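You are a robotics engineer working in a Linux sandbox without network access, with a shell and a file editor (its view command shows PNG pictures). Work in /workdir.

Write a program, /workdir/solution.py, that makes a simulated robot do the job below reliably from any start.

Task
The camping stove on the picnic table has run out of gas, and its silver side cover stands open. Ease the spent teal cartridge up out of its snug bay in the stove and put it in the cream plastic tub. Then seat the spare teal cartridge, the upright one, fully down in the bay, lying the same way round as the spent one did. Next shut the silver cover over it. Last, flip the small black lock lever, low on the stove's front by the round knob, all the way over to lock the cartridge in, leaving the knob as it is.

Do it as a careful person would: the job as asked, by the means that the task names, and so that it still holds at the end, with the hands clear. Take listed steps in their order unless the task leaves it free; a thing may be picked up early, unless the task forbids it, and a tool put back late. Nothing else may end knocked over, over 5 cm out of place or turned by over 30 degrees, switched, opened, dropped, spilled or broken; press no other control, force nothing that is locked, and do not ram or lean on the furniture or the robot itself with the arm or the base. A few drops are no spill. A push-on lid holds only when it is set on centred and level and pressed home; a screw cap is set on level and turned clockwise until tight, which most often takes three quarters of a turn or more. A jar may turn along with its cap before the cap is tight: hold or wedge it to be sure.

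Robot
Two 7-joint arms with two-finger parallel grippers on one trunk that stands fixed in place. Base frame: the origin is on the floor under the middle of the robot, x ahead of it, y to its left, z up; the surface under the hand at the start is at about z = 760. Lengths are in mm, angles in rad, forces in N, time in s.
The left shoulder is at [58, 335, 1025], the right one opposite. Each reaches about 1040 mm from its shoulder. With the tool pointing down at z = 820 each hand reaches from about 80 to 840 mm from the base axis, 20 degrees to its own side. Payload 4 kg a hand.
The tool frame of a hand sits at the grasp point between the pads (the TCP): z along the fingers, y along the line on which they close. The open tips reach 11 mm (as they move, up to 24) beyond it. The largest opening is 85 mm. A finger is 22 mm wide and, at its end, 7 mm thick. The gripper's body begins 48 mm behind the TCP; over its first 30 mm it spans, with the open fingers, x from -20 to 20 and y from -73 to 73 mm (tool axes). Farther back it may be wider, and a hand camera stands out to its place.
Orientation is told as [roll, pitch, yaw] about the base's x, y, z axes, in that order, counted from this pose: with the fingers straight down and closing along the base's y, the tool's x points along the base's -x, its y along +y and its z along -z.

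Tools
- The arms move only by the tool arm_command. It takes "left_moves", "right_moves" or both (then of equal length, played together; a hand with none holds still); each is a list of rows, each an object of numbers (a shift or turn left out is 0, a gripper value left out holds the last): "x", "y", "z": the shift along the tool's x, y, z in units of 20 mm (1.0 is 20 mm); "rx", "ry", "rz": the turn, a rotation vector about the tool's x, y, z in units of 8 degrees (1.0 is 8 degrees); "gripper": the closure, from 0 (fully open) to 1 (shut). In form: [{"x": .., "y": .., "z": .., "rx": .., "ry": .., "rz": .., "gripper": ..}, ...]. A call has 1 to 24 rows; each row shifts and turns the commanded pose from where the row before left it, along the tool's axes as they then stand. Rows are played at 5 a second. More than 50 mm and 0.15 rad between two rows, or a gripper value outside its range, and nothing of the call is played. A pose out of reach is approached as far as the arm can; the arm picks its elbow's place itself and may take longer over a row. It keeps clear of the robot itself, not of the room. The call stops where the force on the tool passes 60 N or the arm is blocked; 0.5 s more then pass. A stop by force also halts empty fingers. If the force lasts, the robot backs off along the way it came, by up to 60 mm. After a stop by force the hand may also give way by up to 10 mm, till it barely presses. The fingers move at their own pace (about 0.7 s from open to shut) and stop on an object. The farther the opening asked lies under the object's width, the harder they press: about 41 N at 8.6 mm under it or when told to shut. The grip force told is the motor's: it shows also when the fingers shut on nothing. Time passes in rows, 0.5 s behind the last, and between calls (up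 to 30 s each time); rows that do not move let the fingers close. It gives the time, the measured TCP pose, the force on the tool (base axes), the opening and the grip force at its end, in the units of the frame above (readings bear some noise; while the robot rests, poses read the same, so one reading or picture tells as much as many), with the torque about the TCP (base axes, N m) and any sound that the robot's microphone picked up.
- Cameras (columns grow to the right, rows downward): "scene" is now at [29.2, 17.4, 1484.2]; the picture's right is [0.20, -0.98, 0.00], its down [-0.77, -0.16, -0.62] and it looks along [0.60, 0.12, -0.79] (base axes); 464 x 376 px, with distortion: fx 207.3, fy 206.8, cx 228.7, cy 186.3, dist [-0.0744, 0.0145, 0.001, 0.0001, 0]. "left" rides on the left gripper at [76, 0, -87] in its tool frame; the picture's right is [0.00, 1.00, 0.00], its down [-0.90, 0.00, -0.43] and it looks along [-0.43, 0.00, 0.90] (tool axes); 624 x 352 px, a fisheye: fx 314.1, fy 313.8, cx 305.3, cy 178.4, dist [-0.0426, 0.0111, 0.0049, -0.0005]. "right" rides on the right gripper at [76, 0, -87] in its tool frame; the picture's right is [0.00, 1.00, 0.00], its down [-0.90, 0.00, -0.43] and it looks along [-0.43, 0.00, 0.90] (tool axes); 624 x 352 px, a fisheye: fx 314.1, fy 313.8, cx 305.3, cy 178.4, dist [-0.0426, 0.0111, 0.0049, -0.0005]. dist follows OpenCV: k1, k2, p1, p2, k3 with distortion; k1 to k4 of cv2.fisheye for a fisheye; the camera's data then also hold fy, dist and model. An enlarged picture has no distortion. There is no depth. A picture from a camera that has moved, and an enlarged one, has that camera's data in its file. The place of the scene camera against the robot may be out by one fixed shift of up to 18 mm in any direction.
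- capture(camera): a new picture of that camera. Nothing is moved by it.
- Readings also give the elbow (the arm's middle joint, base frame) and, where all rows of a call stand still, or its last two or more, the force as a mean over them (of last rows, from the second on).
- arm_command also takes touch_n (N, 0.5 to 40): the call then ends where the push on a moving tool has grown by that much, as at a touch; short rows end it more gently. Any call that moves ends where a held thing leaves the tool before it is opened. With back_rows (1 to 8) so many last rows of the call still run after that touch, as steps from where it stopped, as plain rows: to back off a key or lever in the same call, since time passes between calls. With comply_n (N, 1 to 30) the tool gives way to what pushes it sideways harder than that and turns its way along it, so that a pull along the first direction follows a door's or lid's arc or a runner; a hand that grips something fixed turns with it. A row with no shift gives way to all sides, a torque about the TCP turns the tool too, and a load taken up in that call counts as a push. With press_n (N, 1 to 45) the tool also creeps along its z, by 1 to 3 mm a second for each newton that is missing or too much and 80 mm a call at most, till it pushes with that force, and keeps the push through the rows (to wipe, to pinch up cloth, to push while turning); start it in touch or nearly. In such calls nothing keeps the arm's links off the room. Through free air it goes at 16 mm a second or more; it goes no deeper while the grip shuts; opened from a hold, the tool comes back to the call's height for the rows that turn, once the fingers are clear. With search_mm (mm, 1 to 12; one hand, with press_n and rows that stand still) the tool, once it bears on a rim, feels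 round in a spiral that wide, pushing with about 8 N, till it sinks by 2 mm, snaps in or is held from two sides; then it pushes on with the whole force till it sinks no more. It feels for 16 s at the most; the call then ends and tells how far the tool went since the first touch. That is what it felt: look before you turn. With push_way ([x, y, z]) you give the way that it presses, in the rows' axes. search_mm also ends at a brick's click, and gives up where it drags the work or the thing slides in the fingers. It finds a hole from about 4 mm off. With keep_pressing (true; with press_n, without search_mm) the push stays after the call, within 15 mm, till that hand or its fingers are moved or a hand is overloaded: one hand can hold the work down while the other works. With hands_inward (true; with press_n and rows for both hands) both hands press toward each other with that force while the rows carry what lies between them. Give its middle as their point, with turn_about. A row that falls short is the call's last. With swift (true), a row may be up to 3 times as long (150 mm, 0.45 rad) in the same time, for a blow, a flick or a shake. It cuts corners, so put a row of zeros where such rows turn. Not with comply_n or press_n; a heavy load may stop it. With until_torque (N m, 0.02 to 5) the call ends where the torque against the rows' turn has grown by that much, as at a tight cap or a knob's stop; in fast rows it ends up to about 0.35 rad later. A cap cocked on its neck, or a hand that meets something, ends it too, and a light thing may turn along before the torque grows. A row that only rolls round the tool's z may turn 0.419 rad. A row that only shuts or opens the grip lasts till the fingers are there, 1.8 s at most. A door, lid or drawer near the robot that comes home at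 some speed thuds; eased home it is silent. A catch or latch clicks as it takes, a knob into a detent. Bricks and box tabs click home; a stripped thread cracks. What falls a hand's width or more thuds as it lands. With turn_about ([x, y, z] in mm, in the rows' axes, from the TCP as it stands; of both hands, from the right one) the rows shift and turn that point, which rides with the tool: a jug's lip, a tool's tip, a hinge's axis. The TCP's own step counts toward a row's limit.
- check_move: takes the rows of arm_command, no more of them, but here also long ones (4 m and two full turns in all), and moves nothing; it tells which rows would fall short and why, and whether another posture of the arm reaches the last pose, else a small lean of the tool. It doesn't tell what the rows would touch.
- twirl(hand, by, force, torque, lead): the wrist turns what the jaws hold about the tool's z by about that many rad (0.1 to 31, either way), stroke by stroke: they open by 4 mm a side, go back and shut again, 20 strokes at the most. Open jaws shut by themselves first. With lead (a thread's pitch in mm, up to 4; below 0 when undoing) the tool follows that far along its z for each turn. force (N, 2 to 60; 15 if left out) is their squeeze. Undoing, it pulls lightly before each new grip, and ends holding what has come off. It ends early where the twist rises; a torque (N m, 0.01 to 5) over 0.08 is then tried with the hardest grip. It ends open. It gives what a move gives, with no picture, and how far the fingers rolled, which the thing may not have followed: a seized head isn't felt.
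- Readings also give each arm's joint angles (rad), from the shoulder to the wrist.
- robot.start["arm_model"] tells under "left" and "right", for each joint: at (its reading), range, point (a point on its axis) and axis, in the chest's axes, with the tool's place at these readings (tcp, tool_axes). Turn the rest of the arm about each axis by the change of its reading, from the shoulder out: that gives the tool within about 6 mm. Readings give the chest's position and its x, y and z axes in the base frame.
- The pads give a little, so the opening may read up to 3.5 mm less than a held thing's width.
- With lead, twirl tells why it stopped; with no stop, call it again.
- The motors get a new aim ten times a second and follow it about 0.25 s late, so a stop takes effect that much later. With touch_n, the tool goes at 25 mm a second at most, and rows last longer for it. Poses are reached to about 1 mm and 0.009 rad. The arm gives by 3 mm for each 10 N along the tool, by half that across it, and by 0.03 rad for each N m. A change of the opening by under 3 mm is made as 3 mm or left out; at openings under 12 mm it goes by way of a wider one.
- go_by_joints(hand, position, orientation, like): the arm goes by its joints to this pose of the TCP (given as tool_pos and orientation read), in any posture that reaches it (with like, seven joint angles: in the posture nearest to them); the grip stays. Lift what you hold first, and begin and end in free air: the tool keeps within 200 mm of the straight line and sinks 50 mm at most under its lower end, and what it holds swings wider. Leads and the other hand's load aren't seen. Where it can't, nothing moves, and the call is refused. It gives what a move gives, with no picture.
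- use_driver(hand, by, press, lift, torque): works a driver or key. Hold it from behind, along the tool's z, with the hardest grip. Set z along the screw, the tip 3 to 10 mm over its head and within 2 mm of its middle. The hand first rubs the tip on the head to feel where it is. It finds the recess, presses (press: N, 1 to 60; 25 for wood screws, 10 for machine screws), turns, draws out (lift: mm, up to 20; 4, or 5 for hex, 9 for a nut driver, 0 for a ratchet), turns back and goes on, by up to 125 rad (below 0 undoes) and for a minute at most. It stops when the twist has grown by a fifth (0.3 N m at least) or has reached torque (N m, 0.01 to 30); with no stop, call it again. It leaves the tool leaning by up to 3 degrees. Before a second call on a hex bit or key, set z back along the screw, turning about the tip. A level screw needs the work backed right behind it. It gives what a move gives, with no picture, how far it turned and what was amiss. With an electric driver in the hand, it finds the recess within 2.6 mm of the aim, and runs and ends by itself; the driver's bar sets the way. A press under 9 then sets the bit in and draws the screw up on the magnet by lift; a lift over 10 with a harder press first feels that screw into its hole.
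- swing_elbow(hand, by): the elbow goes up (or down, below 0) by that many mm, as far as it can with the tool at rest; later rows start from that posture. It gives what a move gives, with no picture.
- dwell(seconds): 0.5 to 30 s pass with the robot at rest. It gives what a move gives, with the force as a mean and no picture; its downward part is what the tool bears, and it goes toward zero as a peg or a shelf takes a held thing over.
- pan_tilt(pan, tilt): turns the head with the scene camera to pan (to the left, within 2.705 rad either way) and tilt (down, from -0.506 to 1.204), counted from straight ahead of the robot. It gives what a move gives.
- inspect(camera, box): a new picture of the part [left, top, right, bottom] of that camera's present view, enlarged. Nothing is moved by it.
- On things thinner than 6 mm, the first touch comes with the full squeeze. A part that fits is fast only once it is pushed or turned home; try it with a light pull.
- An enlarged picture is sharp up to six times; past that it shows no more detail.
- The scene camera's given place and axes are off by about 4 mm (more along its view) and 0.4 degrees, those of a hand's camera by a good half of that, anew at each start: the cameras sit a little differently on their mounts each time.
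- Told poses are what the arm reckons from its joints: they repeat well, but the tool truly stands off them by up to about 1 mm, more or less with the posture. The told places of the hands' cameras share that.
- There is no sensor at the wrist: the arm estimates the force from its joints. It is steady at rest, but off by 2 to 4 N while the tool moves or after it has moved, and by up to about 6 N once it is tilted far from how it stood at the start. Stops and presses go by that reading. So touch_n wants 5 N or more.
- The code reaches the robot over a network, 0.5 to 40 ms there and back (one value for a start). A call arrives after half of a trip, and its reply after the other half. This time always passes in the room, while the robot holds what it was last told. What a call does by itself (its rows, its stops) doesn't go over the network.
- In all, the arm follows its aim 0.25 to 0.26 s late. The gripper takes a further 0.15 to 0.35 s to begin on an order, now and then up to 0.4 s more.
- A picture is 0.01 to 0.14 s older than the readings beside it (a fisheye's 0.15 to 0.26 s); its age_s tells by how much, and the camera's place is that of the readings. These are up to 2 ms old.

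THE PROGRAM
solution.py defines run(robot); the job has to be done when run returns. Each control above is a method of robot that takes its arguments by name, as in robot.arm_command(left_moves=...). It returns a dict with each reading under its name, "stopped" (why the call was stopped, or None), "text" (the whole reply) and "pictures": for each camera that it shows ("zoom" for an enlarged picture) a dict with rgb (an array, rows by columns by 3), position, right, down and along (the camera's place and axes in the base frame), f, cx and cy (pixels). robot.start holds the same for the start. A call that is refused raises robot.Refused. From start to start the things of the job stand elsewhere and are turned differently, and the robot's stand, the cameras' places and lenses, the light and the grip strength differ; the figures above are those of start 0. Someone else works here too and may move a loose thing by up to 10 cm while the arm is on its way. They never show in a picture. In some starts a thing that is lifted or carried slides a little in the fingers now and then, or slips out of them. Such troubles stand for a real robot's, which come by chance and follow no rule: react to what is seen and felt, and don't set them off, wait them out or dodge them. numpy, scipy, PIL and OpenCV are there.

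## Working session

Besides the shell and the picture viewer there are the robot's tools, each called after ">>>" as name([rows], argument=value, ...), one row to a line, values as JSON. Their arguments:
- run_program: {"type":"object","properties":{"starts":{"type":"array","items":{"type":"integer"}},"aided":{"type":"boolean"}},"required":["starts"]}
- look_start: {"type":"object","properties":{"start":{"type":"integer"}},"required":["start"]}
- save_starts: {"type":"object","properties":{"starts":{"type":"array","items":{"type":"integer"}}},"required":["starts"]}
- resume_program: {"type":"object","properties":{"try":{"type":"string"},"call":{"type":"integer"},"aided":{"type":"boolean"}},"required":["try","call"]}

Start 0 reads:
time: 0.0
left_tool_pos: [406.3, 215.6, 1147.1]
left_orientation: [-0.002, -0.002, 0.0]
left_wrist_force: [0.0, 0.0, 0.0]
left_wrist_torque: [0.0, 0.0, 0.0]
left_finger_gap: 85.2
left_finger_force: 0.1
left_joint angles: [-0.396, 0.204, -0.899, 1.386, 0.159, 1.625, 2.656]
left_elbow: [131.1, 368.1, 1438.0]
right_tool_pos: [454.8, -69.9, 1093.1]
right_orientation: [0.0, -0.002, -0.002]
right_wrist_force: [0.0, 0.0, 0.0]
right_wrist_torque: [0.0, 0.0, 0.0]
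right_finger_gap: 85.2
right_finger_force: 0.1
right_joint angles: [0.415, 0.401, -0.269, 1.216, 0.105, 1.536, 2.473]
right_elbow: [211.0, -269.0, 1413.2]
chest position: [-0.1, -0.1, 1024.8]
chest axes: [[1.0, -0.0002, 0.0], [0.0002, 1.0, 0.0], [0.0, 0.0, 1.0]]
head pan, tilt: [0.202, 0.908]
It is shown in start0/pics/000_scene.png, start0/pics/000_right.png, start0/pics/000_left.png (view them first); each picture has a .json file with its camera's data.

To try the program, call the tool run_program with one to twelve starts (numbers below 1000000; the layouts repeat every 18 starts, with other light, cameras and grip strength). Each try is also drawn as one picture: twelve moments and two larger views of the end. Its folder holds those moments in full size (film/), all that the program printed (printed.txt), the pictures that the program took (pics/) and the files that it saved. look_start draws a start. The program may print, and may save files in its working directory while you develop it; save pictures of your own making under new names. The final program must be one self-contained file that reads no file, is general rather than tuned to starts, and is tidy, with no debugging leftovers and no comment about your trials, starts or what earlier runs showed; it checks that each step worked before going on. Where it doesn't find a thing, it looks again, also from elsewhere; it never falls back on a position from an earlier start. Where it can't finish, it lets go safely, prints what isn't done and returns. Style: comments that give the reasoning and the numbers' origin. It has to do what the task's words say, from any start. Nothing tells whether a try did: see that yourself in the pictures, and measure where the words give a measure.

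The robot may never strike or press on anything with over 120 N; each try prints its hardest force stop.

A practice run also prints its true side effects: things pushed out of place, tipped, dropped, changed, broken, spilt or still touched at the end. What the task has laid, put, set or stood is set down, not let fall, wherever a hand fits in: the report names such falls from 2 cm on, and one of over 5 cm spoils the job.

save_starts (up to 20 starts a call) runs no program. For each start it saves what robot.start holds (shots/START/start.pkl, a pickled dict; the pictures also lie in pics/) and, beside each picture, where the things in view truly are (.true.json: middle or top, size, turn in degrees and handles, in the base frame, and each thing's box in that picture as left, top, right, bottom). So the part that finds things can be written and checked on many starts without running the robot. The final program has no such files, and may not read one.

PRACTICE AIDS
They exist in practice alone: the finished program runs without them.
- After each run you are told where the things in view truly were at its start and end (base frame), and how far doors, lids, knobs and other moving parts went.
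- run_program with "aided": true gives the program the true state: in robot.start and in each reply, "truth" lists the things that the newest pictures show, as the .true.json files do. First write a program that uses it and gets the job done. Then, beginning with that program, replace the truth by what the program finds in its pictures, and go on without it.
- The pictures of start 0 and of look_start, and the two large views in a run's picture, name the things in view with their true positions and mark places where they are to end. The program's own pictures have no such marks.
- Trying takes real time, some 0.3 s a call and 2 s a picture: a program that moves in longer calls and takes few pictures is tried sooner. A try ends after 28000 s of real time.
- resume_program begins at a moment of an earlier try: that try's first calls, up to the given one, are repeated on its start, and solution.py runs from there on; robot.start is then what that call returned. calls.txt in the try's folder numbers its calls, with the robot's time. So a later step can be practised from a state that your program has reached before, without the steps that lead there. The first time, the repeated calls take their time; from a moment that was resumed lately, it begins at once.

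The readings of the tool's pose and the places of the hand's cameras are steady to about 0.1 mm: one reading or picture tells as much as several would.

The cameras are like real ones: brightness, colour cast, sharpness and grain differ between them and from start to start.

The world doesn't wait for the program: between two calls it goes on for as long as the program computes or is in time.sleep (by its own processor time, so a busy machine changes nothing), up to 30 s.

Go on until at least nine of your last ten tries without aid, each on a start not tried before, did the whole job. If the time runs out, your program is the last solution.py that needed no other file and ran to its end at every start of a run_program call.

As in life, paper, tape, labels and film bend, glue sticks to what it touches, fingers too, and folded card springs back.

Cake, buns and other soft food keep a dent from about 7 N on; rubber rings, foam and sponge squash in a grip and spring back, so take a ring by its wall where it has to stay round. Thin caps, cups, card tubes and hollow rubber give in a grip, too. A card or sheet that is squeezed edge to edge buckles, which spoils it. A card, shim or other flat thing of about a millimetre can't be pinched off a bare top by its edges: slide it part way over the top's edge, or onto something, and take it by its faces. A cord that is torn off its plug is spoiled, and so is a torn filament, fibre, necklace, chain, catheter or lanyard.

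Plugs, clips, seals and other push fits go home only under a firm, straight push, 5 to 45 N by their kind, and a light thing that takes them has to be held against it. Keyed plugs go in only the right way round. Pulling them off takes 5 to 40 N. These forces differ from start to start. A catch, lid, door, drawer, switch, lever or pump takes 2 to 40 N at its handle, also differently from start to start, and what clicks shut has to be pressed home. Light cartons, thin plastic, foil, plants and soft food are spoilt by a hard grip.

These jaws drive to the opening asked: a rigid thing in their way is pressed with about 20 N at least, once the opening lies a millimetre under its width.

```bash
cd /workdir; ls -laR . | head -50; cat start0/pics/*.json; nproc; python3 -c "import cv2, scipy, numpy; print(cv2.__version__, scipy.__version__, numpy.__version__)"
```

```text
.:
total 16
drwxr-xr-x  4 agent agent 4096 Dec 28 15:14 .
drwxr-xr-x 22 root  root  4096 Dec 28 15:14 ..
drwxr-xr-x  2 agent agent 4096 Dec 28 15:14 pics
drwxr-xr-x  3 agent agent 4096 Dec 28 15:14 start0

./pics:
total 8
drwxr-xr-x 2 agent agent 4096 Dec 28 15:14 .
drwxr-xr-x 4 agent agent 4096 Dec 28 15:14 ..

./start0:
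total 12
drwxr-xr-x 3 agent agent 4096 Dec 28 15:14 .
drwxr-xr-x 4 agent agent 4096 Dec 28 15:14 ..
drwxr-xr-x 2 agent agent 4096 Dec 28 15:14 pics

./start0/pics:
total 1044
drwxr-xr-x 2 agent agent   4096 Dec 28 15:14 .
drwxr-xr-x 3 agent agent   4096 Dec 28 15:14 ..
-rw-r--r-- 1 agent agent    271 Jan  1  1970 000_left.json
-rw-r--r-- 1 agent agent 390627 Jan  1  1970 000_left.png
-rw-r--r-- 1 agent agent    268 Jan  1  1970 000_right.json
-rw-r--r-- 1 agent agent 357654 Jan  1  1970 000_right.png
-rw-r--r-- 1 agent agent    271 Jan  1  1970 000_scene.json
-rw-r--r-- 1 agent agent 293031 Jan  1  1970 000_scene.png
{"position": [330.7, 216.7, 1233.3], "right": [-0.0012, 1.0, -0.0004], "down": [0.9024, 0.0012, 0.4308], "along": [0.4308, 0.0001, -0.9024], "f": 314.1, "cx": 305.3, "cy": 178.4, "fy": 313.8, "dist": [-0.0426, 0.0111, 0.0049, -0.0005], "model": "fisheye", "age_s": 0.228}{"position": [378.9, -69.8, 1180.6], "right": [0.0003, 1.0, 0.0012], "down": [0.9028, -0.0008, 0.4302], "along": [0.4302, 0.001, -0.9028], "f": 314.1, "cx": 305.3, "cy": 178.4, "fy": 313.8, "dist": [-0.0426, 0.0111, 0.0049, -0.0005], "model": "fisheye", "age_s": 0.22}{"position": [29.2, 17.4, 1484.2], "right": [0.2002, -0.9798, 0.0], "down": [-0.7719, -0.1577, -0.6158], "along": [0.6033, 0.1233, -0.7879], "f": 207.3, "cx": 228.7, "cy": 186.3, "fy": 206.8, "dist": [-0.0744, 0.0145, 0.001, 0.0001, 0], "model": "radial", "age_s": 0.039}2
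4.12.0 1.16.1 2.3.5
```

View /workdir/start0/pics/000_scene.png

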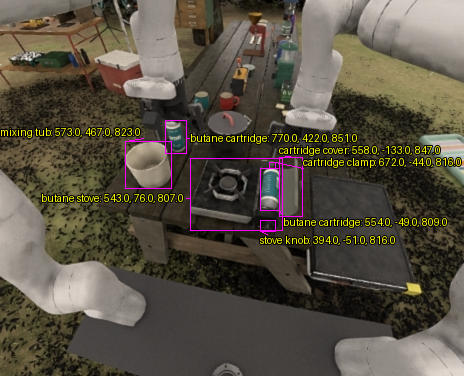

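View /workdir/start0/pics/000_right.png

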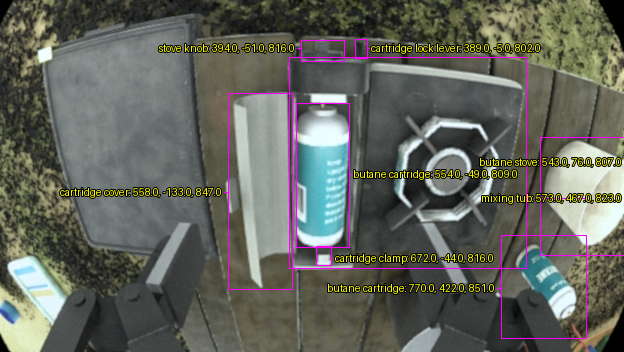

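View /workdir/start0/pics/000_left.png

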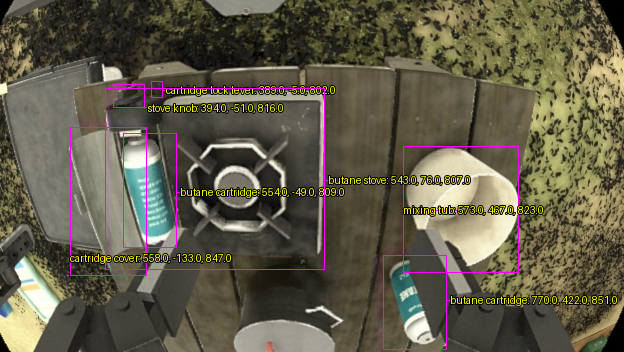

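>>> save_starts(starts=[0,1,2,3,4,5,6,7,8,9,10,11,12,13,14,15,16,17])

```text
shots/0: start.pkl, pics/000_scene.true.json, pics/000_right.true.json, pics/000_left.true.json
shots/1: start.pkl, pics/000_scene.true.json, pics/000_right.true.json, pics/000_left.true.json
shots/2: start.pkl, pics/000_scene.true.json, pics/000_right.true.json, pics/000_left.true.json
shots/3: start.pkl, pics/000_scene.true.json, pics/000_right.true.json, pics/000_left.true.json
shots/4: start.pkl, pics/000_scene.true.json, pics/000_right.true.json, pics/000_left.true.json
shots/5: start.pkl, pics/000_scene.true.json, pics/000_right.true.json, pics/000_left.true.json
shots/6: start.pkl, pics/000_scene.true.json, pics/000_right.true.json, pics/000_left.true.json
shots/7: start.pkl, pics/000_scene.true.json, pics/000_right.true.json, pics/000_left.true.json
shots/8: start.pkl, pics/000_scene.true.json, pics/000_right.true.json, pics/000_left.true.json
shots/9: start.pkl, pics/000_scene.true.json, pics/000_right.true.json, pics/000_left.true.json
shots/10: start.pkl, pics/000_scene.true.json, pics/000_right.true.json, pics/000_left.true.json
shots/11: start.pkl, pics/000_scene.true.json, pics/000_right.true.json, pics/000_left.true.json
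shots/12: start.pkl, pics/000_scene.true.json, pics/000_right.true.json, pics/000_left.true.json
shots/13: start.pkl, pics/000_scene.true.json, pics/000_right.true.json, pics/000_left.true.json
shots/14: start.pkl, pics/000_scene.true.json, pics/000_right.true.json, pics/000_left.true.json
shots/15: start.pkl, pics/000_scene.true.json, pics/000_right.true.json, pics/000_left.true.json
shots/16: start.pkl, pics/000_scene.true.json, pics/000_right.true.json, pics/000_left.true.json
shots/17: start.pkl, pics/000_scene.true.json, pics/000_right.true.json, pics/000_left.true.json
```

```bash
cd /workdir; ls -R shots/0; cat shots/0/pics/*.true.json; python3 -c "
import pickle
d=pickle.load(open('shots/0/start.pkl','rb'))
for k,v in d.items():
    if k=='pictures':
        for c,p in v.items(): print(c,{a:(b if a!='rgb' else b.shape) for a,b in p.items()})
    else: print(k,':',v)
"
```

```text
shots/0:
pics
start.pkl

shots/0/pics:
000_left.json
000_left.png
000_left.true.json
000_right.json
000_right.png
000_right.true.json
000_scene.json
000_scene.png
000_scene.true.json
{"time_s": 0.0, "things": [{"name": "butane cartridge", "centre": [554.0, -49.0, 809.0], "size": [66.0, 66.0, 182.0], "yaw": -90.0, "tilt": 90, "foot_top_z": [771.0, 846.0], "box": [123, 133, 176, 247]}, {"name": "mixing tub", "centre": [573.0, 467.0, 823.0], "size": [170.0, 166.0, 125.0], "yaw": 89.0, "tilt": 0, "foot_top_z": [760.0, 885.0], "box": [403, 146, 518, 272]}, {"name": "butane cartridge", "centre": [770.0, 422.0, 851.0], "size": [66.0, 66.0, 182.0], "yaw": -70.0, "tilt": 0, "foot_top_z": [760.0, 942.0], "box": [383, 255, 446, 349]}, {"name": "cartridge cover", "centre": [558.0, -133.0, 847.0], "handles": [[545.0, -154.0, 883.0]], "moves": "turns", "axis": [1.0, 0.0, 0.0], "pivot": [545.0, -88.0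, 818.0], "now": 115.0, "shut_open": [0.0, 115.0], "box": [70, 127, 146, 275]}, {"name": "cartridge lock lever", "centre": [389.0, -5.0, 802.0], "handles": [[384.0, -5.0, 805.0]], "moves": "turns", "axis": [0.0, -1.0, 0.0], "pivot": [403.0, -5.0, 796.0], "now": 0.0, "shut_open": [0.0, 50.0], "box": [151, 81, 162, 97]}, {"name": "stove knob", "centre": [394.0, -51.0, 816.0], "handles": [[386.0, -51.0, 816.0]], "moves": "turns", "axis": [-1.0, 0.0, 0.0], "pivot": [403.0, -51.0, 816.0], "now": 0.0, "shut_open": [0.0, 160.0], "box": [113, 84, 144, 107]}, {"name": "butane stove", "centre": [543.0, 76.0, 807.0], "size": [330.0, 279.0, 95.0], "yaw": -90.0, "tilt": 0, "foot_top_z": [760.0, 855.0], "box": [105, 88, 324, 269]}, {"name": "cartridge clamp", "centre": [672.0, -44.0, 816.0], "moves": "slides", "axis": [-1.0, 0.0, 0.0], "now": 0.0, "shut_open": [0.0, 43.0]}]}{"time_s": 0.0, "things": [{"name": "butane cartridge", "centre": [554.0, -49.0, 809.0], "size": [66.0, 66.0, 182.0], "yaw": -90.0, "tilt": 90, "foot_top_z": [771.0, 846.0], "box": [296, 103, 349, 247]}, {"name": "mixing tub", "centre": [573.0, 467.0, 823.0], "size": [170.0, 166.0, 125.0], "yaw": 89.0, "tilt": 0, "foot_top_z": [760.0, 885.0], "box": [540, 137, 633, 255]}, {"name": "butane cartridge", "centre": [770.0, 422.0, 851.0], "size": [66.0, 66.0, 182.0], "yaw": -70.0, "tilt": 0, "foot_top_z": [760.0, 942.0], "box": [501, 235, 586, 338]}, {"name": "cartridge cover", "centre": [558.0, -133.0, 847.0], "handles": [[545.0, -154.0, 883.0]], "moves": "turns", "axis": [1.0, 0.0, 0.0], "pivot": [545.0, -88.0, 818.0], "now": 115.0, "shut_open": [0.0, 115.0], "box": [228, 93, 292, 289]}, {"name": "cartridge lock lever", "centre": [389.0, -5.0, 802.0], "handles": [[384.0, -5.0, 805.0]], "moves": "turns", "axis": [0.0, -1.0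, 0.0], "pivot": [403.0, -5.0, 796.0], "now": 0.0, "shut_open": [0.0, 50.0], "box": [355, 39, 367, 58]}, {"name": "stove knob", "centre": [394.0, -51.0, 816.0], "handles": [[386.0, -51.0, 816.0]], "moves": "turns", "axis": [-1.0, 0.0, 0.0], "pivot": [403.0, -51.0, 816.0], "now": 0.0, "shut_open": [0.0, 160.0], "box": [301, 40, 344, 61]}, {"name": "butane stove", "centre": [543.0, 76.0, 807.0], "size": [330.0, 279.0, 95.0], "yaw": -90.0, "tilt": 0, "foot_top_z": [760.0, 855.0], "box": [289, 57, 526, 268]}, {"name": "cartridge clamp", "centre": [672.0, -44.0, 816.0], "moves": "slides", "axis": [-1.0, 0.0, 0.0], "now": 0.0, "shut_open": [0.0, 43.0], "box": [316, 246, 331, 265]}]}{"time_s": 0.0, "things": [{"name": "butane cartridge", "centre": [554.0, -49.0, 809.0], "size": [66.0, 66.0, 182.0], "yaw": -90.0, "tilt": 90, "foot_top_z": [771.0, 846.0], "box": [260, 168, 279, 210]}, {"name": "mixing tub", "centre": [573.0, 467.0, 823.0], "size": [170.0, 166.0, 125.0], "yaw": 89.0, "tilt": 0, "foot_top_z": [760.0, 885.0], "box": [125, 141, 171, 188]}, {"name": "butane cartridge", "centre": [770.0, 422.0, 851.0], "size": [66.0, 66.0, 182.0], "yaw": -70.0, "tilt": 0, "foot_top_z": [760.0, 942.0], "box": [165, 120, 186, 153]}, {"name": "cartridge cover", "centre": [558.0, -133.0, 847.0], "handles": [[545.0, -154.0, 883.0]], "moves": "turns", "axis": [1.0, 0.0, 0.0], "pivot": [545.0, -88.0, 818.0], "now": 115.0, "shut_open": [0.0, 115.0], "box": [279, 157, 302, 216]}, {"name": "cartridge lock lever", "centre": [389.0, -5.0, 802.0], "handles": [[384.0, -5.0, 805.0]], "moves": "turns", "axis": [0.0, -1.0, 0.0], "pivot": [403.0, -5.0, 796.0], "now": 0.0, "shut_open": [0.0, 50.0]}, {"name": "stove knob", "centre": [394.0, -51.0, 816.0], "handles": [[386.0, -51.0, 816.0]], "moves": "turns",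 "axis": [-1.0, 0.0, 0.0], "pivot": [403.0, -51.0, 816.0], "now": 0.0, "shut_open": [0.0, 160.0], "box": [260, 220, 275, 231]}, {"name": "butane stove", "centre": [543.0, 76.0, 807.0], "size": [330.0, 279.0, 95.0], "yaw": -90.0, "tilt": 0, "foot_top_z": [760.0, 855.0], "box": [190, 158, 282, 230]}, {"name": "cartridge clamp", "centre": [672.0, -44.0, 816.0], "moves": "slides", "axis": [-1.0, 0.0, 0.0], "now": 0.0, "shut_open": [0.0, 43.0], "box": [269, 162, 275, 168]}]}stopped : None
text : time: 0.0
left_tool_pos: [406.3, 215.6, 1147.1]
left_orientation: [-0.002, -0.002, 0.0]
left_wrist_force: [0.0, 0.0, 0.0]
left_wrist_torque: [0.0, 0.0, 0.0]
left_finger_gap: 85.2
left_finger_force: 0.1
left_joint angles: [-0.396, 0.204, -0.899, 1.386, 0.159, 1.625, 2.656]
left_elbow: [131.1, 368.1, 1438.0]
right_tool_pos: [454.8, -69.9, 1093.1]
right_orientation: [0.0, -0.002, -0.002]
right_wrist_force: [0.0, 0.0, 0.0]
right_wrist_torque: [0.0, 0.0, 0.0]
right_finger_gap: 85.2
right_finger_force: 0.1
right_joint angles: [0.415, 0.401, -0.269, 1.216, 0.105, 1.536, 2.473]
right_elbow: [211.0, -269.0, 1413.2]
chest position: [-0.1, -0.1, 1024.8]
chest axes: [[1.0, -0.0002, 0.0], [0.0002, 1.0, 0.0], [0.0, 0.0, 1.0]]
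head pan, tilt: [0.202, 0.908]
time : 0.0
left_tool_pos : [406.3, 215.6, 1147.1]
left_orientation : [-0.002, -0.002, 0.0]
left_wrist_force : [0.0, 0.0, 0.0]
left_wrist_torque : [0.0, 0.0, 0.0]
left_finger_gap : 85.2
left_finger_force : 0.1
left_joint angles : [-0.396, 0.204, -0.899, 1.386, 0.159, 1.625, 2.656]
left_elbow : [131.1, 368.1, 1438.0]
right_tool_pos : [454.8, -69.9, 1093.1]
right_orientation : [0.0, -0.002, -0.002]
right_wrist_force : [0.0, 0.0, 0.0]
right_wrist_torque : [0.0, 0.0, 0.0]
right_finger_gap : 85.2
right_finger_force : 0.1
right_joint angles : [0.415, 0.401, -0.269, 1.216, 0.105, 1.536, 2.473]
right_elbow : [211.0, -269.0, 1413.2]
chest position : [-0.1, -0.1, 1024.8]
chest axes : [[1.0, -0.0002, 0.0], [0.0002, 1.0, 0.0], [0.0, 0.0, 1.0]]
head pan, tilt : [0.202, 0.908]
scene {'position': array([  29.2,   17.4, 1484.2]), 'right': array([ 0.2002, -0.9798,  0.    ]), 'down': array([-0.7719, -0.1577, -0.6158]), 'along': array([ 0.6033,  0.1233, -0.7879]), 'f': 207.3, 'cx': 228.7, 'cy': 186.3, 'fy': 206.8, 'dist': array([-0.0744,  0.0145,  0.001 ,  0.0001,  0.    ]), 'model': 'radial', 'age_s': 0.039, 'rgb': (376, 464, 3)}
right {'position': array([ 378.9,  -69.8, 1180.6]), 'right': array([3.0e-04, 1.0e+00, 1.2e-03]), 'down': array([ 9.028e-01, -8.000e-04,  4.302e-01]), 'along': array([ 0.4302,  0.001 , -0.9028]), 'f': 314.1, 'cx': 305.3, 'cy': 178.4, 'fy': 313.8, 'dist': array([-0.0426,  0.0111,  0.0049, -0.0005]), 'model': 'fisheye', 'age_s': 0.22, 'rgb': (352, 624, 3)}
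left {'position': array([ 330.7,  216.7, 1233.3]), 'right': array([-1.2e-03,  1.0e+00, -4.0e-04]), 'down': array([0.9024, 0.0012, 0.4308]), 'along': array([ 4.308e-01,  1.000e-04, -9.024e-01]), 'f': 314.1, 'cx': 305.3, 'cy': 178.4, 'fy': 313.8, 'dist': array([-0.0426,  0.0111,  0.0049, -0.0005]), 'model': 'fisheye', 'age_s': 0.228, 'rgb': (352, 624, 3)}
arm_model : {'left': {'at': [-0.39567, 0.20368, -0.89937, 1.38579, 0.15917, 1.62508, 2.65709], 'range': [[-3.05433, 3.05433], [-2.19911, 2.19911], [-3.05433, 3.05433], [0.03491, 2.53073], [-3.05433, 3.05433], [-2.04204, 2.04204], [-3.05433, 3.05433]], 'point': [[60.0, 330.0, -128.4], [57.9, 335.0, 0.0], [94.7, 357.2, 206.0], [131.0, 368.1, 413.1], [312.2, 265.6, 425.8], [405.7, 216.2, 431.8], [405.9, 215.9, 264.4]], 'axis': [[0.0, 0.0, -1.0], [-0.3854, 0.9227, 0.0], [0.1867, 0.078, 0.9793], [0.4678, 0.8695, -0.1584], [0.8835, -0.465, 0.0564], [0.4658, 0.8849, -0.0002], [0.0017, -0.0012, -1.0]], 'slides': [False, False, False, False, False, False, False], 'tcp': [406.2, 215.7, 122.3], 'tool_axes': [[-1.0, 0.0, -0.0017], [0.0, 1.0, -0.0012], [0.0017, -0.0012, -1.0]]}, 'right': {'at': [0.41469, 0.40212, -0.26861, 1.21597, 0.10472, 1.53554, 2.47383], 'range': [[-3.05433, 3.05433], [-2.19911, 2.19911], [-3.05433, 3.05433], [0.03491, 2.53073], [-3.05433, 3.05433], [-2.04204, 2.04204], [-3.05433, 3.05433]], 'point': [[60.0, -330.0, -128.4], [62.2, -334.9, 0.0], [140.1, -307.6, 193.6], [211.5, -269.4, 387.9], [371.4, -135.6, 381.4], [454.5, -70.0, 377.8], [454.6, -69.9, 210.3]], 'axis': [[0.0, 0.0, 1.0], [-0.403, 0.9152, 0.0], [-0.3582, -0.1577, -0.9202], [-0.6121, 0.784, 0.1039], [-0.7856, -0.6178, 0.0342], [-0.6182, 0.786, -0.0005], [-0.0012, -0.0002, 1.0]], 'slides': [False, False, False, False, False, False, False], 'tcp': [454.7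, -69.8, 68.3], 'tool_axes': [[-1.0, 0.0013, -0.0012], [0.0013, 1.0, 0.0002], [0.0012, 0.0002, -1.0]]}}
```

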